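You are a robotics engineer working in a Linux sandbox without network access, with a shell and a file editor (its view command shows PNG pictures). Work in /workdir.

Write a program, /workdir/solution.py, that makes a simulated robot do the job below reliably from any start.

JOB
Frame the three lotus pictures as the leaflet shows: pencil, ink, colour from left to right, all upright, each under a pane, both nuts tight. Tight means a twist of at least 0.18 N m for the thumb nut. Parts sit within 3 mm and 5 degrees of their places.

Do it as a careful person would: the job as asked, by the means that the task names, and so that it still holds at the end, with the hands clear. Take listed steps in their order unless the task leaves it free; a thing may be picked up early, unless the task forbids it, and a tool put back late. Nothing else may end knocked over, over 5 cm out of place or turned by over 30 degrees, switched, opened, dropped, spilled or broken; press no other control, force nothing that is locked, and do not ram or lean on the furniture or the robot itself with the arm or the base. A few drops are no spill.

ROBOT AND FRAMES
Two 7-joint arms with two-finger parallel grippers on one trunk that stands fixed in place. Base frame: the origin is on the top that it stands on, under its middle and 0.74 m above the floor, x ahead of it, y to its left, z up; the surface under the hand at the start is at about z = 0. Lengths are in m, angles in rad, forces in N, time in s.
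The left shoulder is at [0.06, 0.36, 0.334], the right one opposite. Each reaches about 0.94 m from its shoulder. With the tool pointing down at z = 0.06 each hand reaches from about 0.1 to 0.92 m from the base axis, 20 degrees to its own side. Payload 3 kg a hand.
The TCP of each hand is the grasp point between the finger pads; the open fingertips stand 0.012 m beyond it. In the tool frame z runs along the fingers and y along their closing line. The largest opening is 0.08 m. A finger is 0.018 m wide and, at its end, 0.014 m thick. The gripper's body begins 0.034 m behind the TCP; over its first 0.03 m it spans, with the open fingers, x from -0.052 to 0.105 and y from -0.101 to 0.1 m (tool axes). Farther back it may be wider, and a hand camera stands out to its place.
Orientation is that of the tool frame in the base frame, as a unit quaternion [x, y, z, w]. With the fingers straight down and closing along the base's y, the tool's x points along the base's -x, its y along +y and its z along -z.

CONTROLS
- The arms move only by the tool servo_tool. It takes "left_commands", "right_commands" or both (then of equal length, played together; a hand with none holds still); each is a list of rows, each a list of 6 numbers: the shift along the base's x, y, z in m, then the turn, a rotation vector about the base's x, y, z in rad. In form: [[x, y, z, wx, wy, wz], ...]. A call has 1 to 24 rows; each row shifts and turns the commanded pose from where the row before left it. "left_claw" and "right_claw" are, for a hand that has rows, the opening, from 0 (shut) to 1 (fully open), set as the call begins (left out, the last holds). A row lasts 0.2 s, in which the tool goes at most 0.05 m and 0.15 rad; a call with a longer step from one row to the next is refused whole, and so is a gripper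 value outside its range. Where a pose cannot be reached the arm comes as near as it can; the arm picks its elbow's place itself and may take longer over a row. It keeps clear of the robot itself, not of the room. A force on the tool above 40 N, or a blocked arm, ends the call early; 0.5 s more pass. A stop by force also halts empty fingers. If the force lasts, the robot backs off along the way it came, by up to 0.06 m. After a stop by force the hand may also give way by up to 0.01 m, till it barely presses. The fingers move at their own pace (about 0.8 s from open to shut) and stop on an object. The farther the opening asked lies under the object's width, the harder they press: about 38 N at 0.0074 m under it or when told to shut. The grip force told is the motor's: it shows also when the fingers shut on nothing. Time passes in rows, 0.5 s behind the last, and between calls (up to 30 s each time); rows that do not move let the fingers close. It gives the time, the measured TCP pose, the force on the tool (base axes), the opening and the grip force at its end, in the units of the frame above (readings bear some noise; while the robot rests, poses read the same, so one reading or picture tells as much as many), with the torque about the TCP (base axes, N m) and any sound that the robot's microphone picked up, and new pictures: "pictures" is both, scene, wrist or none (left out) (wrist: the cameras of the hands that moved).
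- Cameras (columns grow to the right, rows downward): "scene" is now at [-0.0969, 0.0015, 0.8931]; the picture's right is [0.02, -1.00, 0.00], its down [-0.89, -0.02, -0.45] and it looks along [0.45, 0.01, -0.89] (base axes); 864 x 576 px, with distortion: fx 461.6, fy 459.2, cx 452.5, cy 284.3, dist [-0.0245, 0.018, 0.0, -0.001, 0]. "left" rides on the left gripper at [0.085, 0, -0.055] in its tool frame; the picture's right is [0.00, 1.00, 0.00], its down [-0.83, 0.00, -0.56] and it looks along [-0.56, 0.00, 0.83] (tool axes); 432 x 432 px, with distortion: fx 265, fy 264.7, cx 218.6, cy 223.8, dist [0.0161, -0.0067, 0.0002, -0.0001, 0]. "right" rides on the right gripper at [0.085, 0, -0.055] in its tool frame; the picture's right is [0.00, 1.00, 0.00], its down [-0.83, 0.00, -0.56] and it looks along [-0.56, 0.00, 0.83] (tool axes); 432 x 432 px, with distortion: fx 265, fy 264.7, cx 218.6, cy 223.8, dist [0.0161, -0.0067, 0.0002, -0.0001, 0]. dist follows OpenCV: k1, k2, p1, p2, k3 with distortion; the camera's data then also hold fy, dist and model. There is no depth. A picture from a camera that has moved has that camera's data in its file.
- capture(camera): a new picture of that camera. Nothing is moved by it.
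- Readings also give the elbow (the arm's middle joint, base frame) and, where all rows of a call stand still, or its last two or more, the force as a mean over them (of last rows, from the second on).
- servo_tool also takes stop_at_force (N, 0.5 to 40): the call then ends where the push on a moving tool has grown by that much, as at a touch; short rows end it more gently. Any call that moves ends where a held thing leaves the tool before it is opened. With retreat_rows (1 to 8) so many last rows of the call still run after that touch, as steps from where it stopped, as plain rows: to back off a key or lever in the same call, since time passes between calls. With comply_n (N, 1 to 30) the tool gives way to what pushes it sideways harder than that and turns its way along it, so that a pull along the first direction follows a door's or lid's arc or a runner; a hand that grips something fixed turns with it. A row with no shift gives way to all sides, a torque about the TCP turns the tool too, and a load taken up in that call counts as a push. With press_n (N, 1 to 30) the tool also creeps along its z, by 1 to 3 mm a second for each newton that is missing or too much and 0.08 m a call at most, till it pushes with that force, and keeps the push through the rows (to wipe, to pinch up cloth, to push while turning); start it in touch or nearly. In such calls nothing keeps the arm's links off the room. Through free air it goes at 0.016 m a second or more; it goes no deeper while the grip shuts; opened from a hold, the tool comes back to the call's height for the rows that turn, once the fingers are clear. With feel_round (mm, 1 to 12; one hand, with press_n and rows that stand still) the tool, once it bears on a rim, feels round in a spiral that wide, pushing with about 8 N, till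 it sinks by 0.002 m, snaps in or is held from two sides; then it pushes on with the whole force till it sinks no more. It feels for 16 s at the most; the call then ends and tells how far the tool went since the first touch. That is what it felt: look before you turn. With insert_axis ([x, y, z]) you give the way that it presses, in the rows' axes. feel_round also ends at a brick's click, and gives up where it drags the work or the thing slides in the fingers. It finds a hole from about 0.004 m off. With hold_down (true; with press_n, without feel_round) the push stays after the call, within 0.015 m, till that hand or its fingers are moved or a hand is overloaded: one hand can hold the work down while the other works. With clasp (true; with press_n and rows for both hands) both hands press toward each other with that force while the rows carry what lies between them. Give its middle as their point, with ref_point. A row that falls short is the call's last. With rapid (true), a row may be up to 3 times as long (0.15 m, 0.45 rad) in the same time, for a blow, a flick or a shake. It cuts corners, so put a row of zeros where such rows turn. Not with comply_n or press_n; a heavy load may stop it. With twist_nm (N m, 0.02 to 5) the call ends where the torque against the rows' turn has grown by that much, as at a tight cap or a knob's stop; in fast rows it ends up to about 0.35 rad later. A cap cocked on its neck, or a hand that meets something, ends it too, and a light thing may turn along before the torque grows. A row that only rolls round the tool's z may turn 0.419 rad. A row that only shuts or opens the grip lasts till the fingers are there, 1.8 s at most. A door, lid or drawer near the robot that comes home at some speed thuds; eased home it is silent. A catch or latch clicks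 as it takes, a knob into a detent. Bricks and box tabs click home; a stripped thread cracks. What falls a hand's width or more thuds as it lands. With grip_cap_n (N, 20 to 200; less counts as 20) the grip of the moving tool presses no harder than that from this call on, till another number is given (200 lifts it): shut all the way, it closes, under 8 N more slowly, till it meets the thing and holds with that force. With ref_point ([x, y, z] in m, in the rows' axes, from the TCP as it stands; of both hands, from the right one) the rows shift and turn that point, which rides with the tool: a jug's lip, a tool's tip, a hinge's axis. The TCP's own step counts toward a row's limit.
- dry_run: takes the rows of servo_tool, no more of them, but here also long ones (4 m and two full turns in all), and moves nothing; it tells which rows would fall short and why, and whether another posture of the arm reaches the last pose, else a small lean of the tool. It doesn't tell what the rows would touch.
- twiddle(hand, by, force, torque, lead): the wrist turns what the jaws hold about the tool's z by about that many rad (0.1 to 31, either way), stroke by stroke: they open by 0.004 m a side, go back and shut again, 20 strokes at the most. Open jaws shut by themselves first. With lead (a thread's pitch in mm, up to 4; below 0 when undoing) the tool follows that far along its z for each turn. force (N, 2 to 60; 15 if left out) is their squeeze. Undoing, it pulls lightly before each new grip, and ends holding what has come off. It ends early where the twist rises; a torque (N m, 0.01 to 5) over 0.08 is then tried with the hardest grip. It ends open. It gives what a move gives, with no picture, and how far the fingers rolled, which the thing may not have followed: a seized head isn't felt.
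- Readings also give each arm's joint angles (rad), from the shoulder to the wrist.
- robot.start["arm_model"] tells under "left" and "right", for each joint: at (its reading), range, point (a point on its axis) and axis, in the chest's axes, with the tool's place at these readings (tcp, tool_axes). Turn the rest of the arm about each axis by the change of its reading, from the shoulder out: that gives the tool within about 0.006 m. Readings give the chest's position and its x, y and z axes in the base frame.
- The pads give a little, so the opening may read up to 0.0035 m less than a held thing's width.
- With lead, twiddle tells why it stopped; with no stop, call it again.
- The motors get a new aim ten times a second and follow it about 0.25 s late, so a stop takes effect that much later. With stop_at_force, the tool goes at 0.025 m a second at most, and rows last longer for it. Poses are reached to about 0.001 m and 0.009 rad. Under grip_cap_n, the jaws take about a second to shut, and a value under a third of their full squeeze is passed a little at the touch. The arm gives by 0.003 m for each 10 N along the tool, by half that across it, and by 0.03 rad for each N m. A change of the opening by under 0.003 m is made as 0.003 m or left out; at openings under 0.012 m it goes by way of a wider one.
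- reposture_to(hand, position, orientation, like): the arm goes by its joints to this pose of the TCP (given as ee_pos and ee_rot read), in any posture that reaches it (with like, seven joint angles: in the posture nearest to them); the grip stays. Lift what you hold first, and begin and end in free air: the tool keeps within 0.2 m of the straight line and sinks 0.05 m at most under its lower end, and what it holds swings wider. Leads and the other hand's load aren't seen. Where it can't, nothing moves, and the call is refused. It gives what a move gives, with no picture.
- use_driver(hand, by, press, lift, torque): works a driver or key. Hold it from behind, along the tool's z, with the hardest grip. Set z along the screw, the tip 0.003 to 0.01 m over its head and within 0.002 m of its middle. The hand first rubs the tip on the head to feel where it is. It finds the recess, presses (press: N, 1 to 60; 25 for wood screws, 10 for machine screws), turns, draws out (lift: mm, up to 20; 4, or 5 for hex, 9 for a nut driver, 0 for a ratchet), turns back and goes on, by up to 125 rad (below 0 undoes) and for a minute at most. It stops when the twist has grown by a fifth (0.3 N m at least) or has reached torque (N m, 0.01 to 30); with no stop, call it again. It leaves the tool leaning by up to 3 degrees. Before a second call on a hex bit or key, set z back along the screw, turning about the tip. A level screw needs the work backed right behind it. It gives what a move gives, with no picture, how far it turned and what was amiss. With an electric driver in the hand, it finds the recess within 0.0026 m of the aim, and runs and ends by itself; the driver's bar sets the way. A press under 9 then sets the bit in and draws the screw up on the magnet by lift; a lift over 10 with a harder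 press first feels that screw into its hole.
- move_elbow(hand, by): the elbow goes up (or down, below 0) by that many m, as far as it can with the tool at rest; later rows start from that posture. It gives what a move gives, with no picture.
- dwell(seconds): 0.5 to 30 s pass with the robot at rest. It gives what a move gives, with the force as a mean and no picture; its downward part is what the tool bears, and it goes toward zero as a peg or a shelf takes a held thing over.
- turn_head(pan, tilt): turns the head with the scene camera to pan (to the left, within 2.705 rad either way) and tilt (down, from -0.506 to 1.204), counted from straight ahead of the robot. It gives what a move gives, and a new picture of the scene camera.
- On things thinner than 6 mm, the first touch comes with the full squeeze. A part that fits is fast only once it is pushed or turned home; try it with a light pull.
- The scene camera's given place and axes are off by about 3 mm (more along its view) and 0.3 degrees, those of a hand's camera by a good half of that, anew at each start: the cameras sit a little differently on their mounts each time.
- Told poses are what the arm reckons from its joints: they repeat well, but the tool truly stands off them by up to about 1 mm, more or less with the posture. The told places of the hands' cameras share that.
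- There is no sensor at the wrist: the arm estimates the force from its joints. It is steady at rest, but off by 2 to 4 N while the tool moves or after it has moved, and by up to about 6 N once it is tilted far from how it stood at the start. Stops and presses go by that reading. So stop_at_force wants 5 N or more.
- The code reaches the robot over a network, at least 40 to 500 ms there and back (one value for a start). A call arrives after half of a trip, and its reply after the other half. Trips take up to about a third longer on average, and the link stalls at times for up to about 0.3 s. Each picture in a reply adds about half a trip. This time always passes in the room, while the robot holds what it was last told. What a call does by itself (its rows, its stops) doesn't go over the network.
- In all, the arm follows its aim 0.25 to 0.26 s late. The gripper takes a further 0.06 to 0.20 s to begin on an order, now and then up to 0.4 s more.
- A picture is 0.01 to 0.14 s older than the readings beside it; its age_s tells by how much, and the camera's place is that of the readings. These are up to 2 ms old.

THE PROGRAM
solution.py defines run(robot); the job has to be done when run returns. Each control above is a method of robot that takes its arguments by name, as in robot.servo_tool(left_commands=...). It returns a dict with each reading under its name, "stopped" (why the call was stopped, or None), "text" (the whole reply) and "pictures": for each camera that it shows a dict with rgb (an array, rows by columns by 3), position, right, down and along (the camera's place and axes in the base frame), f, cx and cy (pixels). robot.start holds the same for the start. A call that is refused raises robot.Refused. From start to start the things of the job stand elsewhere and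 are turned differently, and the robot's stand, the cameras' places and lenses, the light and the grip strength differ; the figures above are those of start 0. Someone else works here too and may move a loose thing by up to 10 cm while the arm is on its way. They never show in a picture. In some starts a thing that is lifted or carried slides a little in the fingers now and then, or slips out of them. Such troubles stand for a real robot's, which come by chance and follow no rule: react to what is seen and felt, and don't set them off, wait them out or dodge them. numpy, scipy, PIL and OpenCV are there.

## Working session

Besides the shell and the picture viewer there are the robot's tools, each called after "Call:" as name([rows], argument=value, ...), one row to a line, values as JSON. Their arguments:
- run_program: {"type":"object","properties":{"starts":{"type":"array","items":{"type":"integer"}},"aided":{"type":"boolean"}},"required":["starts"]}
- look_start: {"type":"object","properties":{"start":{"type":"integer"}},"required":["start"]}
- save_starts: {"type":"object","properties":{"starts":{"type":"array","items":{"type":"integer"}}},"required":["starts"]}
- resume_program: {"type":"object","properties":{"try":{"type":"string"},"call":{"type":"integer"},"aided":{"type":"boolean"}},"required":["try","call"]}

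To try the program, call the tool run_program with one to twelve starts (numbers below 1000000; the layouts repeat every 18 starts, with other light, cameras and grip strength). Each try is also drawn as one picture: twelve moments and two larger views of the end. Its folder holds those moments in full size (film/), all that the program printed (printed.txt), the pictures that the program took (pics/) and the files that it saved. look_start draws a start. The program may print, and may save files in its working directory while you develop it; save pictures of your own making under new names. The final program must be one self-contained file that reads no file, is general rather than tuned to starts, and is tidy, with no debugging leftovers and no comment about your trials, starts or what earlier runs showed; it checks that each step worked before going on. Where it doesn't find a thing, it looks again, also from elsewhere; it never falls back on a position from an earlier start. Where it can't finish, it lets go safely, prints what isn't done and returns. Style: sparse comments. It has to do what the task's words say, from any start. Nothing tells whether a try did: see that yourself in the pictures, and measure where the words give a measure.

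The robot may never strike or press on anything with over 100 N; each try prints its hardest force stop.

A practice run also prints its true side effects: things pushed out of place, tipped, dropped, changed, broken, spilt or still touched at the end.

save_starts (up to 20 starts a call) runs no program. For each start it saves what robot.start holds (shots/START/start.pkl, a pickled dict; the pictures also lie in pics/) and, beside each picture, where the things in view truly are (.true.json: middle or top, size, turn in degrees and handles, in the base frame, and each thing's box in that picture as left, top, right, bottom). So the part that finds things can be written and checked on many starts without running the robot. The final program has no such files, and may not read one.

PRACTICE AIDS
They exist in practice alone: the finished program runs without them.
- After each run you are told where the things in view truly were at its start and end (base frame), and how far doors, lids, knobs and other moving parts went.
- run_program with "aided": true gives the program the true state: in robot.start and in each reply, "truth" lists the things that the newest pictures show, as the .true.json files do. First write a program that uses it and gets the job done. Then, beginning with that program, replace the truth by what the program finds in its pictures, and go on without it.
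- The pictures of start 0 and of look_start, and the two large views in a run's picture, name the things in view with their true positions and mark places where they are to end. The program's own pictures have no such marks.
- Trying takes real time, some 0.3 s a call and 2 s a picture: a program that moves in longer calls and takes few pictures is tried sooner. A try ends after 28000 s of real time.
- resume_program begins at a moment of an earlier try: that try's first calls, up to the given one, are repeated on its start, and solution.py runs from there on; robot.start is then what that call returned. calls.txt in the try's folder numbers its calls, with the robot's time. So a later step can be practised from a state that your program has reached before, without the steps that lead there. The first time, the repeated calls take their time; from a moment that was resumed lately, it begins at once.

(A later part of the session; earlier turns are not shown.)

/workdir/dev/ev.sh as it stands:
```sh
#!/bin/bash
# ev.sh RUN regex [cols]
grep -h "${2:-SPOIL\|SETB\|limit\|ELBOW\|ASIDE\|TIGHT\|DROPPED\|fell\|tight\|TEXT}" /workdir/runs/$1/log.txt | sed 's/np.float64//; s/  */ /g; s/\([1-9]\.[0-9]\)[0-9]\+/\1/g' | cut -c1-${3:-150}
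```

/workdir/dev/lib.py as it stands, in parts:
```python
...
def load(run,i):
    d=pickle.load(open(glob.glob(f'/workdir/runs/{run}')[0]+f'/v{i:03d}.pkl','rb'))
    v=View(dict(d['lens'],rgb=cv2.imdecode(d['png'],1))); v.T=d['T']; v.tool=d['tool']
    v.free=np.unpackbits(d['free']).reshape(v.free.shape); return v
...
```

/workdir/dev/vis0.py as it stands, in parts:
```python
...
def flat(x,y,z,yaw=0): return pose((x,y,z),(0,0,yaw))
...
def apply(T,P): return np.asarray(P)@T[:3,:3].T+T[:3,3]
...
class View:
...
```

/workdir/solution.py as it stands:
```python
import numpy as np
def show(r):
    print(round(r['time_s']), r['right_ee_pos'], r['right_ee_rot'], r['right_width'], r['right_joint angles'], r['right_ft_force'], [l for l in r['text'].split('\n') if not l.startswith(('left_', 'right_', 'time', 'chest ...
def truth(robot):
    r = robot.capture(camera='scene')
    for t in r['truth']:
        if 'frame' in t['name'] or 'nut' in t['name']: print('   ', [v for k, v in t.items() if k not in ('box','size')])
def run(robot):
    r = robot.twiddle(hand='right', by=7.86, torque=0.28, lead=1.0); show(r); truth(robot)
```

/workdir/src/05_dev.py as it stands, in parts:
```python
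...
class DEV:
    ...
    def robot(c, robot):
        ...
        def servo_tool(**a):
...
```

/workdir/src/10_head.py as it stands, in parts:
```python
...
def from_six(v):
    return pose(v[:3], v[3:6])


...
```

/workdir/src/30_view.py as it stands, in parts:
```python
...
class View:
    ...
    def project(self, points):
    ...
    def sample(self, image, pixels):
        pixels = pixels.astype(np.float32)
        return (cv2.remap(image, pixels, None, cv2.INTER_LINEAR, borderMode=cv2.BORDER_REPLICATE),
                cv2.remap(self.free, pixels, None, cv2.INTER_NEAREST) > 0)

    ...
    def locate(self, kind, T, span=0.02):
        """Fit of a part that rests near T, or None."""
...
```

Call:
resume_program(try="023_start14", call=770, aided=true)

```text
start 14: the program ran to its end; ended at 1300 s after 2 calls; force stops 0; side effects: none; picture: runs/026_start14/film.png
truly, at the start (base frame, m): frame back middle [0.251, 0.076, 0.029], turned -90.0 degrees; pencil picture middle [0.382, 0.29, 0.017], turned -90.0 degrees; acrylic pane middle [0.38, -0.14, 0.017], turned -90.0 degrees; ink picture middle [0.253, 0.396, 0.017], turned -90.0 degrees; acrylic pane middle [0.25, -0.244, 0.017], turned -90.0 degrees; colour picture middle [0.252, 0.291, 0.017], turned -90.0 degrees; acrylic pane middle [0.25, -0.139, 0.017], turned -90.0 degrees; frame front middle [0.416, 0.075, 0.02], turned -90.0 degrees; thumb nut middle [0.339, 0.381, 0.015], turned -155.0 degrees; thumb nut middle [0.419, -0.199, 0.015], turned -176.0 degrees; framing leaflet middle [0.626, 0.111, 0.133], turned -88.0 degrees; framing board middle [0.336, 0.075, 0.008], turned -90.0 degrees
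truly, at the end (base frame, m): frame back middle [0.235, 0.06, 0.029], turned -99.0 degrees; pencil picture middle [0.249, 0.139, 0.022], turned -99.0 degrees; acrylic pane middle [0.248, 0.138, 0.026], turned -99.0 degrees; ink picture middle [0.235, 0.059, 0.022], turned -99.0 degrees; acrylic pane middle [0.209, -0.021, 0.029], turned -100.0 degrees; colour picture middle [0.223, -0.02, 0.022], turned -99.0 degrees; acrylic pane middle [0.235, 0.059, 0.026], turned -99.0 degrees; frame front middle [0.231, 0.06, 0.044], turned -101.0 degrees; thumb nut middle [0.35, 0.363, 0.015], turned -160.0 degrees; thumb nut middle [0.256, 0.19, 0.046], turned -175.0 degrees; framing board middle [0.337, 0.063, 0.008], turned -91.0 degrees; framing leaflet middle [0.626, 0.111, 0.133], turned -88.0 degrees
1300 [0.2564, 0.19, 0.0539] [-0.236, 0.972, -0.006, -0.005] 0.0378 [1.164, 0.567, 0.061, 2.061, -0.065, 0.531, 0.796] [1.2, -1.6, -1.9] ['fingers rolled: 7.854', 'strokes: 4']
    ['frame back', [0.235, 0.06, 0.029], -99.0, 0, [0.008, 0.049]]
    ['frame front', [0.231, 0.06, 0.044], -101.0, 5, [0.027, 0.061]]
    ['thumb nut', [0.35, 0.363, 0.015], -160.0, 0, [0.008, 0.021]]
    ['thumb nut', [0.256, 0.19, 0.046], -175.0, 0, [0.039, 0.052]]
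```

```bash
cd /workdir && sed -i 's/by=7.86/by=5.2/' solution.py
```

```text
(no output)
```

Call:
resume_program(try="023_start14", call=770, aided=true)

```text
start 14: the program ran to its end; ended at 1289 s after 2 calls; force stops 0; side effects: none; picture: runs/027_start14/film.png
truly, at the start (base frame, m): frame back middle [0.251, 0.076, 0.029], turned -90.0 degrees; pencil picture middle [0.382, 0.29, 0.017], turned -90.0 degrees; acrylic pane middle [0.38, -0.14, 0.017], turned -90.0 degrees; ink picture middle [0.253, 0.396, 0.017], turned -90.0 degrees; acrylic pane middle [0.25, -0.244, 0.017], turned -90.0 degrees; colour picture middle [0.252, 0.291, 0.017], turned -90.0 degrees; acrylic pane middle [0.25, -0.139, 0.017], turned -90.0 degrees; frame front middle [0.416, 0.075, 0.02], turned -90.0 degrees; thumb nut middle [0.339, 0.381, 0.015], turned -155.0 degrees; thumb nut middle [0.419, -0.199, 0.015], turned -176.0 degrees; framing leaflet middle [0.626, 0.111, 0.133], turned -88.0 degrees; framing board middle [0.336, 0.075, 0.008], turned -90.0 degrees
truly, at the end (base frame, m): frame back middle [0.252, 0.058, 0.029], turned -92.0 degrees; pencil picture middle [0.254, 0.138, 0.022], turned -92.0 degrees; acrylic pane middle [0.255, 0.138, 0.026], turned -92.0 degrees; ink picture middle [0.253, 0.058, 0.022], turned -92.0 degrees; acrylic pane middle [0.25, -0.021, 0.026], turned -91.0 degrees; colour picture middle [0.25, -0.022, 0.022], turned -92.0 degrees; frame front middle [0.252, 0.058, 0.032], turned -91.0 degrees; thumb nut middle [0.35, 0.363, 0.015], turned -160.0 degrees; thumb nut middle [0.256, 0.19, 0.046], turned -23.0 degrees; framing board middle [0.337, 0.063, 0.008], turned -91.0 degrees; framing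 leaflet middle [0.626, 0.111, 0.133], turned -88.0 degrees
1289 [0.2556, 0.1903, 0.0552] [0.003, 1.0, -0.008, -0.003] 0.0378 [1.258, 0.564, -0.028, 2.063, 0.031, 0.531, 1.211] [1.6, -0.7, -1.6] ['fingers rolled: 5.201', 'strokes: 3']
    ['frame back', [0.252, 0.058, 0.029], -92.0, 0, [0.008, 0.049]]
    ['frame front', [0.252, 0.058, 0.032], -91.0, 0, [0.027, 0.037]]
    ['thumb nut', [0.35, 0.363, 0.015], -160.0, 0, [0.008, 0.021]]
    ['thumb nut', [0.256, 0.19, 0.046], -23.0, 0, [0.04, 0.053]]
```

```bash
cd /workdir && sed -i 's/by=5.2/by=5.45/' solution.py
```

```text
(no output)
```

Call:
resume_program(try="023_start14", call=770, aided=true)

```text
start 14: the program ran to its end; ended at 1290 s after 2 calls; force stops 0; side effects: none; picture: runs/028_start14/film.png
truly, at the start (base frame, m): frame back middle [0.251, 0.076, 0.029], turned -90.0 degrees; pencil picture middle [0.382, 0.29, 0.017], turned -90.0 degrees; acrylic pane middle [0.38, -0.14, 0.017], turned -90.0 degrees; ink picture middle [0.253, 0.396, 0.017], turned -90.0 degrees; acrylic pane middle [0.25, -0.244, 0.017], turned -90.0 degrees; colour picture middle [0.252, 0.291, 0.017], turned -90.0 degrees; acrylic pane middle [0.25, -0.139, 0.017], turned -90.0 degrees; frame front middle [0.416, 0.075, 0.02], turned -90.0 degrees; thumb nut middle [0.339, 0.381, 0.015], turned -155.0 degrees; thumb nut middle [0.419, -0.199, 0.015], turned -176.0 degrees; framing leaflet middle [0.626, 0.111, 0.133], turned -88.0 degrees; framing board middle [0.336, 0.075, 0.008], turned -90.0 degrees
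truly, at the end (base frame, m): frame back middle [0.235, 0.06, 0.029], turned -99.0 degrees; pencil picture middle [0.249, 0.138, 0.022], turned -99.0 degrees; acrylic pane middle [0.248, 0.138, 0.026], turned -99.0 degrees; ink picture middle [0.235, 0.059, 0.022], turned -99.0 degrees; acrylic pane middle [0.209, -0.021, 0.029], turned -100.0 degrees; colour picture middle [0.223, -0.02, 0.022], turned -99.0 degrees; acrylic pane middle [0.235, 0.059, 0.026], turned -99.0 degrees; frame front middle [0.231, 0.06, 0.044], turned -101.0 degrees; thumb nut middle [0.35, 0.363, 0.015], turned -160.0 degrees; thumb nut middle [0.256, 0.19, 0.046], turned -37.0 degrees; framing board middle [0.337, 0.063, 0.008], turned -91.0 degrees; framing leaflet middle [0.626, 0.111, 0.133], turned -88.0 degrees
1290 [0.2565, 0.1898, 0.0555] [0.128, 0.992, -0.007, -0.002] 0.0378 [1.293, 0.564, -0.063, 2.065, 0.072, 0.531, 1.433] [2.1, -0.9, -0.8] ['fingers rolled: 5.445', 'strokes: 3']
    ['frame back', [0.235, 0.06, 0.029], -99.0, 0, [0.008, 0.049]]
    ['frame front', [0.231, 0.06, 0.044], -101.0, 5, [0.027, 0.061]]
    ['thumb nut', [0.35, 0.363, 0.015], -160.0, 0, [0.008, 0.021]]
    ['thumb nut', [0.256, 0.19, 0.046], -37.0, 0, [0.04, 0.053]]
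```

```bash
cd /workdir && cat > solution.py <<'EOF'
import numpy as np, time
def truth(robot):
    r = robot.capture(camera='scene'); d = {}
    for t in r['truth']:
        d.setdefault(t['name'], []).append(t)
    return d
def run(robot):
    rng = np.random.default_rng(1); out = open('log.txt', 'w'); last = None; total = 16.7; t0 = time.time()
    for i in range(130):
        by = 15.7 if total < 18 else -15.7
        r = robot.twiddle(hand='right', by=by, torque=0.28, **({'lead': 1.0} if by > 0 else {}))
        rolled = float([l for l in r['text'].split('\n') if l.startswith('fingers rolled')][0].split(':')[1]); total += abs(rolled) * np.sign(by)
        d = truth(robot); f = d['frame front'][0]
        now = np.array([*f['centre'], f['yaw'] / 1000])
        print(i, round(total, 1), r['right_ee_pos'], now * 1000, f['tilt'], r['stopped'], file=out, flush=True)
        if f['tilt'] or r['stopped'] or last is not None and abs(now - last).max() > 0.006:
            print('EVENT', i, total, now, last, r['stopped']); return
        last = now
        want = np.array([0.255, 0.191, 0.0584 - total / 6283]) + rng.normal(0, 0.0005, 3)
        step = np.clip(want - r['right_ee_pos'], [-.001, -.001, -.004], [.001, .001, .004])
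        robot.servo_tool(right_commands=[[*step, 0, 0, 0]])
    print('no event')
EOF
```

```text
(no output)
```

Call:
resume_program(try="023_start14", call=770, aided=true)

```text
start 14: the program ran to its end; ended at 2782 s after 83 calls; force stops 0; side effects: none; picture: runs/029_start14/film.png
truly, at the start (base frame, m): frame back middle [0.251, 0.076, 0.029], turned -90.0 degrees; pencil picture middle [0.382, 0.29, 0.017], turned -90.0 degrees; acrylic pane middle [0.38, -0.14, 0.017], turned -90.0 degrees; ink picture middle [0.253, 0.396, 0.017], turned -90.0 degrees; acrylic pane middle [0.25, -0.244, 0.017], turned -90.0 degrees; colour picture middle [0.252, 0.291, 0.017], turned -90.0 degrees; acrylic pane middle [0.25, -0.139, 0.017], turned -90.0 degrees; frame front middle [0.416, 0.075, 0.02], turned -90.0 degrees; thumb nut middle [0.339, 0.381, 0.015], turned -155.0 degrees; thumb nut middle [0.419, -0.199, 0.015], turned -176.0 degrees; framing leaflet middle [0.626, 0.111, 0.133], turned -88.0 degrees; framing board middle [0.336, 0.075, 0.008], turned -90.0 degrees
truly, at the end (base frame, m): frame back middle [0.257, 0.028, 0.029], turned -88.0 degrees; pencil picture middle [0.254, 0.107, 0.022], turned -88.0 degrees; acrylic pane middle [0.254, 0.107, 0.026], turned -88.0 degrees; ink picture middle [0.257, 0.028, 0.022], turned -88.0 degrees; acrylic pane middle [0.266, -0.053, 0.027], turned -89.0 degrees; colour picture middle [0.26, -0.052, 0.022], turned -88.0 degrees; frame front middle [0.257, 0.028, 0.034], turned -88.0 degrees; thumb nut middle [0.351, 0.363, 0.015], turned -160.0 degrees; thumb nut middle [0.253, 0.16, 0.047], turned -83.0 degrees; framing board middle [0.338, 0.063, 0.008], turned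 -91.0 degrees; framing leaflet middle [0.626, 0.111, 0.133], turned -88.0 degrees
EVENT 27 16.700000000000003 [ 0.257  0.028  0.034 -0.088] [ 0.254  0.03   0.032 -0.091] None
```

```bash
cd /workdir && wc -l runs/029*/log.txt && awk 'NR%10==1' runs/029*/log.txt; tail -3 runs/029*/log.txt
```

```text
28 runs/029_start14/log.txt
0 32.4 [0.2566, 0.1897, 0.054] [252.  58.  32. -92.] 0 None
10 32.4 [0.2556, 0.1803, 0.0531] [252.  48.  32. -92.] 0 None
20 32.4 [0.2566, 0.1704, 0.0525] [253.  38.  32. -92.] 0 None
25 16.7 [0.2535, 0.1637, 0.0586] [252.  31.  32. -91.] 0 None
26 32.4 [0.2563, 0.161, 0.0525] [254.  30.  32. -91.] 0 None
27 16.7 [0.2533, 0.1596, 0.0568] [257.  28.  34. -88.] 2 None
```

```bash
cd /workdir && dev/ev.sh 023_start14 "hold" 80 | awk '{$1=$2=$3=$4=""; print}' | cut -c1-40 | tr '\n' ';'; cat > solution.py <<'EOF'
def run(robot):
    r = robot.twiddle(hand='right', by=5.45, torque=0.28, lead=1.0, force=14); print(r['time_s'], r['right_grip_force'])
EOF
```

```text
    [ 0.4 0.74 -0.33 0.84 -0.94 0.68] 1.;    [ 0.32 0.28 0.14 -5.3 5.2 0. ] 1.0 3;    [ 0.01 -0.05 -0.34 2.2 5.2 -1.0] 1.0;    [0.13 0.07 0.4 0.01 1.9 0.72] 1.0 29;    [ 0.6 -1.0 4.7 -34.0 -80.68 -34.5] 0;    [-0.12 0.61 0.58 0.52 3.6 0.72] 1.0 ;    [-0.43 0.64 1.2 -5.9 -6. -0.17] 0.56;    [ 0.1 0.85 0.23 0.87 0.12 -0.65] 0.9;    [-0.21 -0.49 -0.06 1.1 1.3 1.4] 1.0 ;    [-0.72 -0.51 0.34 0. -0. 0. ] 1.0 32;    [-0.22 -0.39 -0.24 -0. -0. -0. ] 0.8;    [ 0.5 -0.26 -0.63 -0. -0. -0. ] 0.94;    [-0.03 0.04 -0.19 0. 0. -0. ] 1.0 32;    [-0.05 -0.15 -0.33 0. -0. 0. ] 1.0 3;    [-0.43 0.13 0.18 -0. -0. -0. ] 0.74 ;    [-0.15 0.08 -0.14 0. 0. 0. ] 1.0 34;    [ 0.56 0.39 0.29 -0. -0. 0. ] 1.0 34;    [ 0.3 0.89 0.3 0. -0. -0. ] 0.97 33;
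```

Call:
resume_program(try="023_start14", call=770)

```text
start 14: the program ran to its end; ended at 1290 s after 1 calls; force stops 0; side effects: none; picture: runs/030_start14/film.png
truly, at the start (base frame, m): frame back middle [0.251, 0.076, 0.029], turned -90.0 degrees; pencil picture middle [0.382, 0.29, 0.017], turned -90.0 degrees; acrylic pane middle [0.38, -0.14, 0.017], turned -90.0 degrees; ink picture middle [0.253, 0.396, 0.017], turned -90.0 degrees; acrylic pane middle [0.25, -0.244, 0.017], turned -90.0 degrees; colour picture middle [0.252, 0.291, 0.017], turned -90.0 degrees; acrylic pane middle [0.25, -0.139, 0.017], turned -90.0 degrees; frame front middle [0.416, 0.075, 0.02], turned -90.0 degrees; thumb nut middle [0.339, 0.381, 0.015], turned -155.0 degrees; thumb nut middle [0.419, -0.199, 0.015], turned -176.0 degrees; framing leaflet middle [0.626, 0.111, 0.133], turned -88.0 degrees; framing board middle [0.336, 0.075, 0.008], turned -90.0 degrees
truly, at the end (base frame, m): frame back middle [0.235, 0.06, 0.029], turned -99.0 degrees; pencil picture middle [0.249, 0.138, 0.022], turned -99.0 degrees; acrylic pane middle [0.248, 0.138, 0.026], turned -99.0 degrees; ink picture middle [0.235, 0.059, 0.022], turned -99.0 degrees; acrylic pane middle [0.209, -0.021, 0.029], turned -100.0 degrees; colour picture middle [0.223, -0.02, 0.022], turned -99.0 degrees; acrylic pane middle [0.235, 0.059, 0.026], turned -99.0 degrees; frame front middle [0.231, 0.06, 0.044], turned -101.0 degrees; thumb nut middle [0.35, 0.363, 0.015], turned -160.0 degrees; thumb nut middle [0.256, 0.19, 0.046], turned -37.0 degrees; framing board middle [0.337, 0.063, 0.008], turned -91.0 degrees; framing leaflet middle [0.626, 0.111, 0.133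], turned -88.0 degrees
1289.5 0.1
```

```bash
cd /workdir; ls -l --time-style=full-iso runs/02[2-9]*/solution.py runs/02[2-9]*/calls.txt | awk '{print $7, $9}' | cut -c1-8,19-
```

```text
00:00:00 runs/022_start10/calls.txt
13:12:57 runs/022_start10/solution.py
00:00:00 runs/022_start11/calls.txt
13:12:58 runs/022_start11/solution.py
00:00:00 runs/022_start12/calls.txt
13:12:58 runs/022_start12/solution.py
00:00:00 runs/022_start13/calls.txt
13:12:58 runs/022_start13/solution.py
00:00:00 runs/023_start14/calls.txt
16:04:41 runs/023_start14/solution.py
00:00:00 runs/023_start15/calls.txt
16:04:41 runs/023_start15/solution.py
00:00:00 runs/024_start14/calls.txt
20:24:11 runs/024_start14/solution.py
00:00:00 runs/025_start14/calls.txt
20:51:39 runs/025_start14/solution.py
00:00:00 runs/026_start14/calls.txt
20:57:23 runs/026_start14/solution.py
00:00:00 runs/027_start14/calls.txt
21:01:51 runs/027_start14/solution.py
00:00:00 runs/028_start14/calls.txt
21:06:33 runs/028_start14/solution.py
00:00:00 runs/029_start14/calls.txt
21:10:54 runs/029_start14/solution.py
```

```bash
cd /workdir; for n in 013 014 015 016 017 018 019 020 021 022 023; do for r in runs/${n}_*; do echo -n "$(basename $r) $(date -r $r/solution.py +%H:%M) log $(date -r $r/log.txt +%H:%M) film $(date -r $r/film.png +%H:%M) v1 $(date -r $r/v001.pkl +%H:%M) $(tail -1 $r/calls.txt | cut -d' ' -f1,2); "; done; echo; done 2>/dev/null; nproc; uptime
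```

```text
013_start2 07:32 log 07:39 film 00:00 v1 07:32 261 414.8; 013_start6 07:32 log 07:46 film 00:00 v1 07:32 428 826.2; 
014_start2 07:47 log 07:49 film 00:00 v1  109 183.6; 
015_start2 07:50 log 08:44 film 00:00 v1 07:50 1488 2333.0; 
016_start2 08:47 log 09:07 film 00:00 v1 08:47 890 1288.7; 016_start6 08:47 log 09:02 film 00:00 v1 08:47 512 883.5; 
017_start2 09:11 log 09:49 film 00:00 v1 09:11 1337 2322.8; 
018_start2 09:52 log 10:14 film 00:00 v1 09:52 443 986.7; 
019_start0 10:14 log 10:37 film 00:00 v1 10:15 727 1498.6; 019_start1 10:14 log 10:27 film 00:00 v1 10:14 495 795.9; 019_start3 10:14 log 11:21 film 00:00 v1 10:15 1841 3338.1; 019_start4 10:14 log 10:37 film 00:00 v1 10:14 473 1161.1; 019_start5 10:14 log 10:32 film 00:00 v1 10:14 568 1199.9; 019_start6 10:14 log 10:36 film 00:00 v1 10:14 487 1078.2; 
020_start0 11:27 log 11:59 film 00:00 v1 11:27 1005 1946.1; 020_start1 11:27 log 11:59 film 00:00 v1 11:27 1156 1774.6; 020_start3 11:27 log 11:57 film 00:00 v1 11:27 628 1514.9; 020_start5 11:27 log 12:08 film 00:00 v1 11:27 1175 2375.1; 
021_start0 12:42 log 13:11 film 00:00 v1 12:42 587 1452.7; 021_start7 12:42 log 13:09 film 00:00 v1 12:42 533 1269.5; 021_start8 12:42 log 13:05 film 00:00 v1 12:42 470 1075.0; 021_start9 12:42 log 13:07 film 00:00 v1 12:42 571 1180.7; 
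022_start10 13:12 log 13:38 film 00:00 v1 13:13 462 1025.4; 022_start11 13:12 log 13:42 film 00:00 v1 13:13 671 1395.4; 022_start12 13:12 log 13:42 film 00:00 v1 13:13 612 1337.7; 022_start13 13:12 log 13:35 film 00:00 v1 13:13 460 1000.1; 
023_start14 16:04 log 17:10 film 00:00 v1 16:04 1248 2175.4; 023_start15 16:04 log 16:53 film 00:00 v1 16:04 751 1488.0; 
2
 22:32:06 up  2:12,  0 users,  load average: 0.00, 0.00, 0.00
```

```bash
cd /workdir && cat > solution.py <<'EOF'
def run(robot):
    r = robot.twiddle(hand='right', by=6.2, torque=0.28, lead=1.0, force=5); print(r['time_s'], r['right_width'])
EOF
```

```text
(no output)
```

Call:
resume_program(try="023_start14", call=770)

```text
start 14: the program ran to its end; ended at 1289 s after 1 calls; force stops 0; side effects: none; picture: runs/031_start14/film.png
truly, at the start (base frame, m): frame back middle [0.251, 0.076, 0.029], turned -90.0 degrees; pencil picture middle [0.382, 0.29, 0.017], turned -90.0 degrees; acrylic pane middle [0.38, -0.14, 0.017], turned -90.0 degrees; ink picture middle [0.253, 0.396, 0.017], turned -90.0 degrees; acrylic pane middle [0.25, -0.244, 0.017], turned -90.0 degrees; colour picture middle [0.252, 0.291, 0.017], turned -90.0 degrees; acrylic pane middle [0.25, -0.139, 0.017], turned -90.0 degrees; frame front middle [0.416, 0.075, 0.02], turned -90.0 degrees; thumb nut middle [0.339, 0.381, 0.015], turned -155.0 degrees; thumb nut middle [0.419, -0.199, 0.015], turned -176.0 degrees; framing leaflet middle [0.626, 0.111, 0.133], turned -88.0 degrees; framing board middle [0.336, 0.075, 0.008], turned -90.0 degrees
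truly, at the end (base frame, m): frame back middle [0.252, 0.059, 0.029], turned -92.0 degrees; pencil picture middle [0.255, 0.138, 0.022], turned -92.0 degrees; acrylic pane middle [0.255, 0.138, 0.026], turned -92.0 degrees; ink picture middle [0.253, 0.058, 0.022], turned -92.0 degrees; acrylic pane middle [0.25, -0.021, 0.026], turned -92.0 degrees; colour picture middle [0.25, -0.021, 0.022], turned -92.0 degrees; acrylic pane middle [0.252, 0.058, 0.026], turned -92.0 degrees; frame front middle [0.252, 0.059, 0.032], turned -92.0 degrees; thumb nut middle [0.35, 0.363, 0.015], turned -160.0 degrees; thumb nut middle [0.256, 0.191, 0.046], turned -80.0 degrees; framing board middle [0.337, 0.063, 0.008], turned -91.0 degrees; framing leaflet middle [0.626, 0.111, 0.133], turned -88.0 degrees
1289.2 0.0378
```

```bash
cd /workdir && cat > solution.py <<'EOF'
def run(robot):
    robot.dwell(seconds=0.5)
    r = robot.twiddle(hand='right', by=6.2, torque=0.28, lead=1.0); print(r['time_s'], r['right_width'])
EOF
```

```text
(no output)
```

Call:
resume_program(try="023_start14", call=770)

```text
start 14: the program ran to its end; ended at 1291 s after 2 calls; force stops 0; side effects: none; picture: runs/032_start14/film.png
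truly, at the start (base frame, m): frame back middle [0.251, 0.076, 0.029], turned -90.0 degrees; pencil picture middle [0.382, 0.29, 0.017], turned -90.0 degrees; acrylic pane middle [0.38, -0.14, 0.017], turned -90.0 degrees; ink picture middle [0.253, 0.396, 0.017], turned -90.0 degrees; acrylic pane middle [0.25, -0.244, 0.017], turned -90.0 degrees; colour picture middle [0.252, 0.291, 0.017], turned -90.0 degrees; acrylic pane middle [0.25, -0.139, 0.017], turned -90.0 degrees; frame front middle [0.416, 0.075, 0.02], turned -90.0 degrees; thumb nut middle [0.339, 0.381, 0.015], turned -155.0 degrees; thumb nut middle [0.419, -0.199, 0.015], turned -176.0 degrees; framing leaflet middle [0.626, 0.111, 0.133], turned -88.0 degrees; framing board middle [0.336, 0.075, 0.008], turned -90.0 degrees
truly, at the end (base frame, m): frame back middle [0.252, 0.059, 0.029], turned -92.0 degrees; pencil picture middle [0.255, 0.138, 0.022], turned -92.0 degrees; acrylic pane middle [0.255, 0.138, 0.026], turned -92.0 degrees; ink picture middle [0.253, 0.058, 0.022], turned -92.0 degrees; acrylic pane middle [0.25, -0.021, 0.026], turned -91.0 degrees; colour picture middle [0.25, -0.022, 0.022], turned -92.0 degrees; acrylic pane middle [0.252, 0.058, 0.026], turned -92.0 degrees; frame front middle [0.252, 0.059, 0.032], turned -92.0 degrees; thumb nut middle [0.35, 0.363, 0.015], turned -160.0 degrees; thumb nut middle [0.256, 0.191, 0.046], turned -80.0 degrees; framing board middle [0.337, 0.063, 0.008], turned -91.0 degrees; framing leaflet middle [0.626, 0.111, 0.133], turned -88.0 degrees
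1291.1 0.0378
```

```bash
cd /workdir/dev && cat > t1.py <<'EOF'
from lib import *
import os
for s in range(18):
    f=glob.glob(f'/workdir/shots/{s}/**/*scene*.true.json',recursive=True)
    d=json.load(open(f[0])); d=d if isinstance(d,list) else d.get('things',d)
    g={t['name']:t for t in d}
    b=g['framing board']; k=g['frame back']
    B=flat(*b['centre'][:2],0,np.radians(b['yaw']+90))@flat(BACK_REST)
    dl=norm(apply(B,(0,STUD_Y,0))[:2]-[.06,.36]); dr=norm(apply(B,(0,-STUD_Y,0))[:2]-[.06,-.36])
    print(s,b['centre'][:2],b['yaw'],'back',k['centre'][:2],k['yaw'],'%.3f %.3f'%(dl,dr), 'NONE' if max(dl,dr)<.31 else '')
m=pickle.load(open('/workdir/shots/0/start.pkl','rb'))['arm_model']['left']
print(str(m)[:1500])
EOF
python t1.py
```

```text
0 [0.355, 0.03] -90.0 back [0.27, 0.03] -90.0 0.289 0.333 
1 [0.355, 0.03] -90.0 back [0.27, 0.03] -90.0 0.289 0.333 
2 [0.343, 0.033] -91.0 back [0.258, 0.035] -91.0 0.279 0.327 Traceback (most recent call last):
  File "/workdir/dev/t1.py", line 7, in <module>
    b=g['framing board']; k=g['frame back']
      ~^^^^^^^^^^^^^^^^^
KeyError: 'framing board'
```

```bash
cd /workdir/dev && sed -i "s/    b=g\['framing board'\]; k=g\['frame back'\]/    if 'framing board' not in g or 'frame back' not in g: print(s, {n:t['centre'][:2] for n,t in g.items() if 'fram' in n}); continue\n    b=g['framing board']; k=g['frame back']/" t1.py && python t1.py | tail -n +4; cat kin.py | head -30
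```

```text
3 {'frame back': [0.228, 0.048], 'frame front': [0.409, 0.029], 'framing leaflet': [0.635, 0.019]}
4 {'frame back': [0.207, 0.066], 'frame front': [0.416, 0.072], 'framing leaflet': [0.623, 0.098]}
5 [0.34, 0.031] -92.0 back [0.187, 0.049] -72.0 0.278 0.324 
6 [0.355, -0.07] -90.0 back [0.27, -0.07] -90.0 0.365 0.263 
7 [0.355, 0.08] -90.0 back [0.212, 0.092] 128.0 0.257 0.373 
8 [0.333, 0.038] -92.0 back [0.182, 0.037] -96.0 0.269 0.326 
9 [0.332, -0.081] -87.0 back [0.181, -0.095] -82.0 0.362 0.241 
10 [0.349, 0.08] -90.0 back [0.207, 0.062] 83.0 0.252 0.369 
11 [0.321, 0.037] -87.0 back [0.236, 0.033] -87.0 0.259 0.319 
12 [0.351, 0.035] -90.0 back [0.266, 0.035] -90.0 0.282 0.334 
13 [0.351, -0.063] -90.0 back [0.266, -0.063] -90.0 0.357 0.264 
14 [0.336, 0.075] -90.0 back [0.251, 0.076] -90.0 0.245 0.358 
15 [0.344, 0.028] -90.0 back [0.224, 0.036] -108.0 0.282 0.324 
16 [0.32, 0.036] -90.0 back [0.235, 0.037] -90.0 0.260 0.317 
17 [0.33, 0.026] -91.0 back [0.245, 0.026] -91.0 0.274 0.314 
{'at': [0.19268, 0.22689, 0.06336, 1.98287, -0.0178, 0.93218, 0.26512], 'range': [[-2.86234, 2.86234], [-1.72788, 1.72788], [-2.86234, 2.86234], [0.10472, 3.03687], [-2.86234, 2.86234], [-0.57596, 3.12414], [-3.64774, 2.07694]], 'point': [[0.06, 0.36, 0.0], [0.06, 0.36, 0.0], [0.1298, 0.3464, 0.3079], [0.2075, 0.3259, 0.2894], [0.5529, 0.2337, 0.1268], [0.5529, 0.2337, 0.1268], [0.6379, 0.2106, 0.0198]], 'axis': [[0.0, 0.0, -1.0], [0.1915, 0.9815, 0.0], [-0.2208, 0.0431, -0.9744], [0.2517, 0.9677, -0.0142], [-0.775, 0.2103, 0.596], [0.262, 0.9651, 0.0001], [-0.0002, -0.0001, 1.0]], 'slides': [False, False, False, False, False, False, False], 'tcp': [0.6379, 0.2106, -0.0802], 'tool_axes': [[-1.0, -0.0001, -0.0002], [-0.0001, 1.0, 0.0001], [0.0002, 0.0001, -1.0]]}
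import numpy as np
from scipy.spatial.transform import Rotation as Rot
import cv2
def rot(v): return cv2.Rodrigues(np.asarray(v,float))[0]
def rotvec(R): return Rot.from_matrix(R).as_rotvec()
class Kin:
    def __init__(s, m, chest):
        s.at=np.array(m['at']); s.lo,s.hi=np.array(m['range']).T
        s.pt=np.array(m['point'])+chest; s.ax=np.array(m['axis']); s.ax/=np.linalg.norm(s.ax,axis=1)[:,None]
        s.tcp=np.array(m['tcp'])+chest; s.T=np.array(m['tool_axes']).T
    def fk(s,q):
        R=np.eye(3); t=np.zeros(3); P=[];A=[]
        for p,a,d in zip(s.pt,s.ax,q-s.at):
            P.append(R@p+t);A.append(R@a)
            S=rot(a*d); t=t+R@(p-S@p); R=R@S
        return R@s.tcp+t,R@s.T,np.array(P),np.array(A)
    def ik(s,p,R,q,n=80):
        q=np.array(q,float)
        for i in range(n):
            x,Q,P,A=s.fk(q)
            e=np.r_[p-x,0.3*rotvec(R@Q.T)]
            J=np.vstack([np.cross(A,x-P).T,0.3*A.T])
            g=np.maximum(0,0.35-(q-s.lo))-np.maximum(0,0.35-(s.hi-q)); g[2]-=0.05*q[2]; g[4]-=0.02*q[4]
            W=np.linalg.solve(J@J.T+1e-5*np.eye(6),J).T
            d=W@e+3*(g-W@(J@g))
            q=q+d*min(1,0.3/np.abs(d).max())
        return q,np.linalg.norm(e),np.minimum(q-s.lo,s.hi-q).min(),P
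if __name__=='__main__':
    import pickle
    from base import tool
```

```bash
cd /workdir; for r in runs/02[1-3]*; do grep -h "BRING\|frame again" $r/log.txt | awk '/BRING/{k=$5} /frame again/{print k, $(NF-1)}'; done | sort | uniq -c | awk '{printf "%s:%s x%s  ", $2,$3,$1}'; echo; grep -c ELBOW runs/02[1-3]*/log.txt; dev/ev.sh 022_start12 "BRING\|ASIDE\|tight \|COAX\|proud" 90 | tr '\n' ';'; echo; dev/ev.sh 023_start15 "SETB\|ASIDE\|LAID\|COAX\|spotted\|DROPPED\|LEVER\|shut\|hold" 100 | cut -d']' -f2- | tr '\n' ';'
```

```text
front:0.89 x1  front:0.96 x1  front:1.00 x7  nut:0.56 x1  nut:0.57 x1  nut:0.68 x1  nut:0.79 x1  nut:0.94 x1  nut:0.95 x1  nut:0.97 x2  nut:1.00 x12  pane:0.75 x1  pane:0.83 x1  pane:0.92 x2  pane:0.93 x1  pane:0.95 x3  pane:0.97 x1  pane:1.00 x20  picture:0.84 x1  picture:0.88 x1  picture:0.92 x1  picture:0.97 x1  picture:0.98 x1  picture:1.00 x27  
runs/021_start0/log.txt:0
runs/021_start7/log.txt:0
runs/021_start8/log.txt:0
runs/021_start9/log.txt:0
runs/022_start10/log.txt:0
runs/022_start11/log.txt:0
runs/022_start12/log.txt:0
runs/022_start13/log.txt:0
runs/023_start14/log.txt:0
runs/023_start15/log.txt:0
[48 v14 76s] BRING picture pencil left;[89 v17 143s] proud [-0.1 -0.1];[93 v18 148s] BRING picture ink left;[132 v21 214s] proud [1.6 2.4];[132 v21 214s] COAX left;[172 v22 281s] proud [-0. 1.8];[176 v23 286s] BRING picture ink left;[210 v26 342s] proud [-0.1 2.2];[210 v26 342s] COAX left;[252 v27 412s] proud [-0.2 -0. ];[256 v28 417s] BRING picture colour left;[290 v31 479s] proud [ 1.9 -0. ];[290 v31 479s] COAX left;[338 v32 557s] proud [0.3 0.2];[342 v33 563s] BRING pane right;[389 v36 638s] proud [0.3 0.1];[393 v37 643s] BRING pane right;[430 v40 705s] proud [-0.2 -0.3];[434 v41 710s] BRING pane right;[470 v44 772s] proud [-0. -0.1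];[477 v45 783s] BRING front left;[504 v48 826s] tight nut ((0.0047), 'board');[504 v48 826s] tight nut ((0.0047), 'board');[511 v49 838s] BRING nut right;[544 v54 1059s] tight nut;[551 v55 1069s] tight nut;[551 v55 1069s] BRING nut None;[551 v55 1069s] ASIDE nut;[569 v58 1103s] BRING nut right;
 ASIDE back; shut 230 38.5; shut 540 18.2; DROPPED picture [ 82.6 199.6 5.4 0.21 0.12 -0.39]; SETBACK the picture slipped out of the fingers; LEVER left [341.2 172.1 47.9]; shut 540 17.7; hold [-0.55 -0.33 0.34 -2.2 2.4 1.4] 1.0 28; LAID pencil picture; shut 540 18.1; DROPPED picture [ 82.7 200.78 4.5 0.2 -0.07 -0.87]; SETBACK the picture slipped out of the fingers; shut 536 18.1; hold [-0.45 -1.2 3.3 -4.1 -4.4 2.0] 0.67 18; SETBACK the picture sits badly in the hand; shut 540 19.8; hold [-0.44 0.16 0.09 -1.9 -0.54 1.5] 1.0 28; LAID ink picture; shut 540 18.9; DROPPED picture [ 82.1 199.7 6.2 0.3 -0.07 1.2]; SETBACK the picture slipped out of the fingers; shut 536 18.2; hold [ 0.02 -0.74 2.3 -3.5 34.8 9.8] 0.56 19; SETBACK the picture is not seen in the hand; shut 540 18.8; hold [-0.21 0.35 0.19 -2.1 -2.6 1.0] 1.0 28; LAID colour picture; shut 540 17.9; DROPPED pane [ 82.0 -199.1 4.6 0.17 0.15 -2.5]; SETBACK the pane slipped out of the fingers; spotted [ 80.32 -167.6 -6.7 436.4 11.4 51.5]; LEVER right [ 339.3 -113.8 44.3]; spotted [ 79.6 -129.4 2.2 -1.0 38.5 52.3]; shut 540 18.2; hold [ 1.2 0.08 0.34 -0.44 10. -2.3 ] 1.0 30; LAID pencil pane; shut 540 18.1; DROPPED pane [ 83.1 -199.4 5.2 0.1 0.1 0.36]; SETBACK the pane slipped out of the fingers; spotted [ 84.4 -175.6 -15.9 0.08 -0.02 -78.5]; shut 461 1.0; SETBACK the grip missed the pane; spotted [ 78.7 -178.6 -7.6 392.7 20.58 103.3]; spotted [ 81.4 -180.81 -12.5 -169.0 -0.01 -0. ]; ASIDE pane; spotted [ 81.8 -178.5 -12.4 -169.0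 -0. -0. ]; shut 446 0.1; SETBACK the grip missed the pane; spotted [ 79.6 -179.6 -7.7 392.9 10.28 51.6]; spotted [ 82.3 -179.9 -15.9 0.05 -0.04 0. ]; ASIDE pane; spotted [ 80.24 -177.7 -7.6 393.1 -0.03 0.01]; shut 518 19.9; SETBACK the pane slipped out of the fingers; spotted [ 78.7 -179.6 -7.7 392.9 20.54 103.3]; LEVER right [ 336.6 -123.8 42.2]; spotted [ 80.73 -181.6 -12.5 -168.8 -8.8 104.4]; ASIDE pane; spotted [ 80.41 -181.8 -12.5 -168.9 -8.8 104.4]; shut 526 19.5; SETBACK the pane slipped out of the fingers; spotted [ 78.3 -180.86 -12.5 -168.9 -4.4 52.2]; ASIDE pane; spotted [ 78.3 -181.8 -12.5 -168.9 -4.4 52.2]; shut 540 18.6; shut 540 18.5; hold [ 0.23 -0.37 0.09 -4.3 4.8 4.4] 1.0 30; LAID ink pane; shut 540 18.4; DROPPED pane [ 83.0 -199.3 3.3 0.64 1.9 1.8]; SETBACK the pane slipped out of the fingers; spotted [ 85.2 -174.7 -6.7 433.2 -17.0 -77.3 ]; LEVER right [ 347.8 -120.01 44.1]; spotted [ 88.6 -129.4 2.0 -0. 32.8 0. ]; shut 540 17.2; hold [ 0.67 -0.39 0.34 -2.0 7.8 -9.4] 1.0 29; LAID colour pane; shut 328 38.6; hold [-0.24 -0.35 -0.02 -1.8 0.3 -0.45] 1.0 101; ASIDE nut; shut 252 26.8; shut 245 27.0; hold [ 0.61 -0.39 0.06 -0. -0. -0. ] 1.0 34; shut 248 27.6; hold [-0.53 -0.34 0.34 -0. 0. 0. ] 1.0 34;
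```

```bash
cd /workdir; dev/ev.sh 023_start15 "spotted\|best pane\|sight [a-z]* pane\|LEVER" 100 | sed -n '2,36p' | cut -c1-88
```

```text
[282 v42 416s] sight right pane [ 389.7 -187.1 17.9 -0.01 0.03 2.3 ] moved [-1.5 -0.81 -
[288 v44 424s] sight right pane [ 389.9 -187.1 17.7 -0. 0.17 1.6] moved [ 0.15 0. -0.16 
[304 v45 443s] spotted [ 80.32 -167.6 -6.7 436.4 11.4 51.5]
[308 v46 447s] best pane [ 340.71 -138.7 20.28 436.3 12.3 55.5] 0.0
[308 v46 447s] LEVER right [ 339.3 -113.8 44.3]
[319 v47 474s] spotted [ 79.6 -129.4 2.2 -1.0 38.5 52.3]
[353 v49 526s] sight right pane [ 259.6 -187.6 17.9 0.01 0.02 3.3] moved [-1.7 -0.13 -0.
[359 v51 532s] sight right pane [ 260.02 -187.6 17.8 0.01 0.13 4.3] moved [ 0.41 0.03 -0
[375 v52 552s] spotted [ 84.4 -175.6 -15.9 0.08 -0.02 -78.5]
[377 v53 555s] best pane [ 344.9 -143.4 11. 0. 0. -74.7] 0.0
[393 v55 580s] spotted [ 78.7 -178.6 -7.6 392.7 20.58 103.3]
[397 v56 584s] spotted [ 81.4 -180.81 -12.5 -169.0 -0.01 -0. ]
[399 v57 586s] best pane [ 343.5 -140.91 19.6 -269.5 18.4 38.5] 0.28
[403 v58 593s] spotted [ 81.8 -178.5 -12.4 -169.0 -0. -0. ]
[405 v59 596s] best pane [ 342.1 -146.5 14.4 -169.1 -0.32 3.7] 0.0
[422 v61 635s] spotted [ 79.6 -179.6 -7.7 392.9 10.28 51.6]
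[426 v62 639s] spotted [ 82.3 -179.9 -15.9 0.05 -0.04 0. ]
[428 v63 641s] best pane [ 342.7 -141.8 13.8 -407.6 27.1 14.1] 0.33
[432 v64 648s] spotted [ 80.24 -177.7 -7.6 393.1 -0.03 0.01]
[436 v65 651s] best pane [ 340.69 -145.9 19.2 393.0 0.84 4.2] 0.0
[451 v66 688s] spotted [ 78.7 -179.6 -7.7 392.9 20.54 103.3]
[455 v67 693s] best pane [ 340.39 -143.9 13.2 -59.6 -87.6 67.6] 0.56
[455 v67 693s] LEVER right [ 336.6 -123.8 42.2]
[466 v68 719s] spotted [ 80.73 -181.6 -12.5 -168.8 -8.8 104.4]
[468 v69 722s] best pane [ 340.88 -150.61 14.4 -168.9 -9.1 108.2] 0.0
[472 v70 727s] spotted [ 80.41 -181.8 -12.5 -168.9 -8.8 104.4]
[474 v71 730s] best pane [ 340.7 -150.84 14.4 -168.9 -9.1 108.0] 0.0
[488 v72 762s] spotted [ 78.3 -180.86 -12.5 -168.9 -4.4 52.2]
[490 v73 764s] best pane [ 338.6 -151.6 14.4 -169.0 -4.6 55.2] 0.0
[494 v74 770s] spotted [ 78.3 -181.8 -12.5 -168.9 -4.4 52.2]
[496 v75 772s] best pane [ 338.8 -152.5 14.4 -169.0 -4.7 55.5] 0.0
[511 v76 810s] sight right pane [ 390.81 -186.2 17.9 0. 0.01 11.0] moved [-2.3 0.13 7.8 
[517 v78 818s] sight right pane [ 391.0 -186.0 17.8 0.01 0.17 10.72] moved [ 0.22 0.19 -
[551 v80 869s] sight right pane [ 260.71 -295.5 17.8 0.01 0.05 2.8] moved [-2.2 -2.7 -0.
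[557 v82 876s] sight right pane [ 260.85 -295.4 17.9 -0. 0.08 3.9] moved [ 0.14 0.04 0.0
```

```bash
cd /workdir/dev && cat > t1.py <<'EOF'
from lib import *
ims=[]
for i in (46,53,57):
    v=load('023_start15',i); c=v.rgb[110:330,110:330]
    ims.append(cv2.resize((c*1.3).clip(0,255).astype(np.uint8)[::-1,::-1,::-1],(440,440),interpolation=cv2.INTER_CUBIC))
for i in (46,53,57):
    v=load('023_start15',i); g=(v.log@np.float32(GREEN))[110:330,110:330]; g=(g-np.median(g))*600+100
    ims.append(cv2.cvtColor(cv2.resize(g.clip(0,255).astype(np.uint8)[::-1,::-1],(440,440)),cv2.COLOR_GRAY2BGR))
top=np.vstack([np.hstack(ims[:3]),np.hstack(ims[3:])])
d=np.hstack([cv2.imread(f'../runs/023_start15/d{i:03d}.png')[:160,:440] for i in (45,52,56)])
cv2.imwrite('../pics/a.png',np.vstack([top,d]))
EOF
python t1.py
```

```text
(no output)
```

View /workdir/pics/a.png

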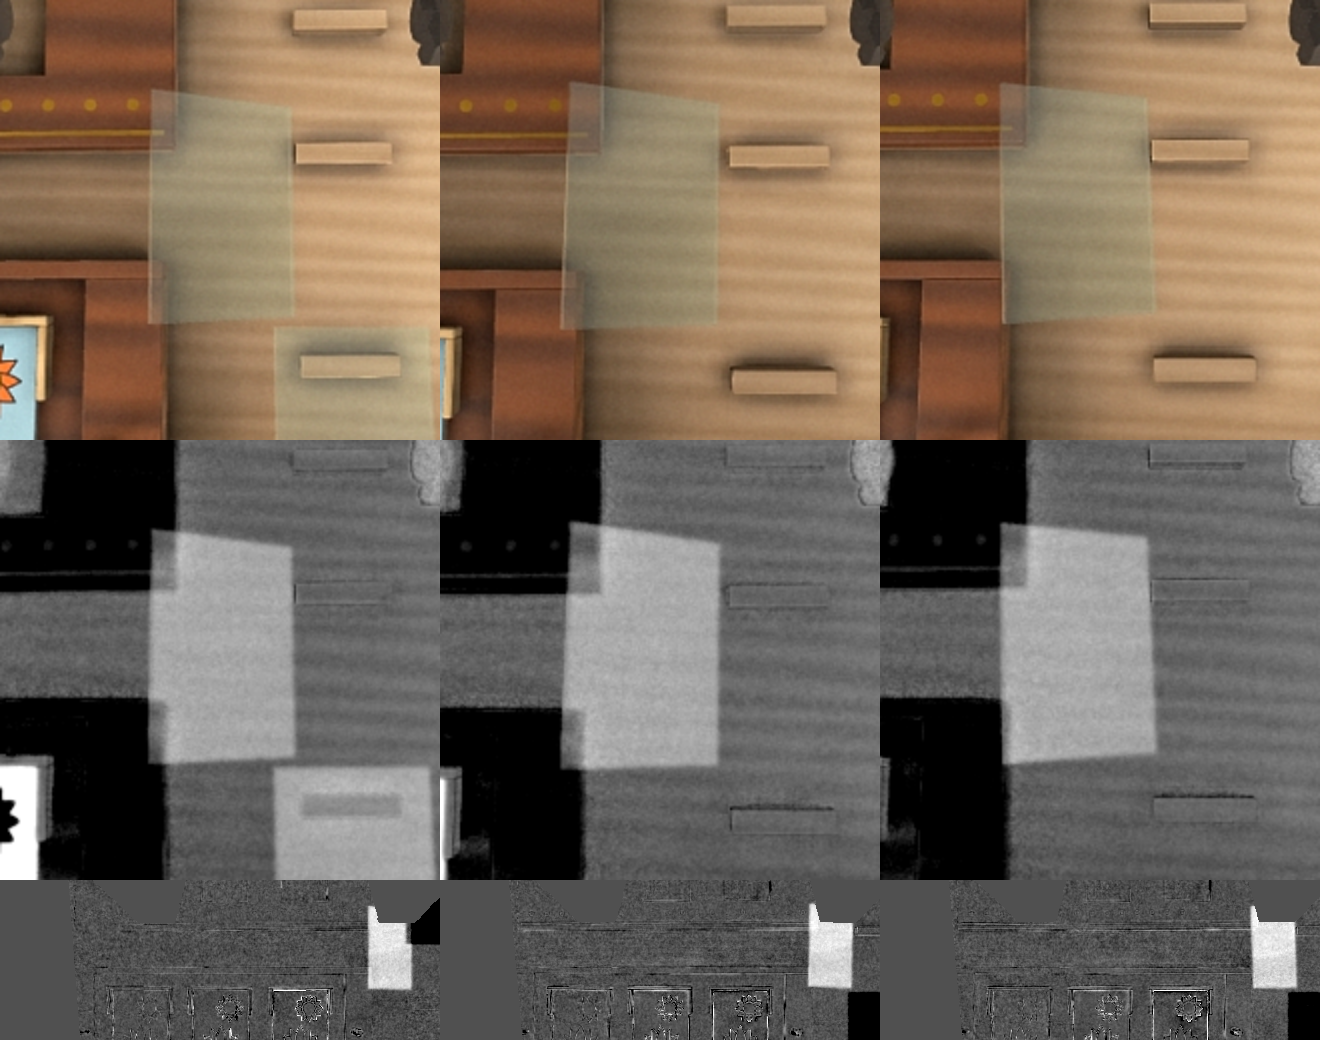

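```bash
cd /workdir/dev && cat > t2.py <<'EOF'
from lib import *
import re
DEV.log=lambda *a:None
old=View.plausible
def frac(v,T):
    steps = np.array([-0.006, -0.0045, -0.003, 0.003, 0.0045, 0.006])[:, None, None]
    values, free = v.sample(v.log, v.project(apply(T, PANE.edges[:, :3] + steps * PANE.edges[:, 6:9])))
    c = (values[:3].mean(0) - values[3:].mean(0))[free.all(0)]
    return ((abs(c @ GREEN - PANE_TINT) < 0.065) & (abs(c @ LIGHT) < 0.25)).mean()
View.plausible=lambda s,k,T:T[2,3]>k.thick-0.005
for run in ('023_start14','023_start15'):
    back=None; sp=None
    for l in open(f'../runs/{run}/log.txt'):
        m=re.match(r'\[\d+ v(\d+) \d+s\]\s+(sight \w+ back|spotted|best pane|sight \w+ pane) \[([^\]]*)\]',l)
        if not m: continue
        i=int(m[1]); T=from_six(np.array(m[3].split(),float)/1e3)
        if 'back' in m[2]: back=T
        elif m[2]=='spotted': sp=(i,back@T)
        elif sp and sp[0]==i-1:
            v=load(run,i); t=time.time(); f=v.locate(PANE,sp[1],0.035); sp=None
            print(i, f and (six(inv(back)@f.T)*1e3).round(), f and '%.2f %.2f'%(f.support,frac(v,f.T)), '%.1fs'%(time.time()-t))
EOF
python t2.py
```

```text
50 [  85. -159.   -4.  -14.  327.   20.] 0.89 0.68 0.0s
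54 [  86. -162.   -4.  159.  192.  107.] 1.00 0.68 0.0s
58 [  86. -161.   -3.  -25.  336.  134.] 0.92 0.80 0.0s
60 [  86. -161.   -3.  -48.  339.  135.] 0.94 0.77 0.0s
69 [  84. -154.   -4.   17.  326.   12.] 1.00 0.80 0.0s
80 [  84. -163.   -3.   15.  321.   45.] 1.00 0.84 0.0s
46 [  82. -172.   -6.  402.    3.   -5.] 1.00 0.73 0.0s
53 [  84. -173.   -6.  401.    2.  -23.] 1.00 0.70 0.0s
57 [  84. -176.   -6.  378.   17.   28.] 1.00 0.77 0.0s
59 [  84. -176.   -6.  382.   17.   28.] 1.00 0.77 0.0s
63 [  82. -176.   -6.  374.   14.    2.] 1.00 0.75 0.0s
65 [  83. -176.   -6.  378.   10.    1.] 1.00 0.77 0.0s
67 [  81. -176.   -6.  353.    2.   60.] 1.00 0.75 0.0s
69 [  81. -177.   -6.  309.   -7.  120.] 1.00 0.68 0.0s
71 [  81. -177.   -6.  311.   -9.  120.] 1.00 0.70 0.0s
73 [  78. -178.   -6.   22. -246.  136.] 1.00 0.68 0.0s
75 [  78. -177.   -6.   20. -249.  136.] 0.96 0.66 0.0s
84 [  87. -172.   -5.  406.    3.  -17.] 1.00 0.70 0.0s
```

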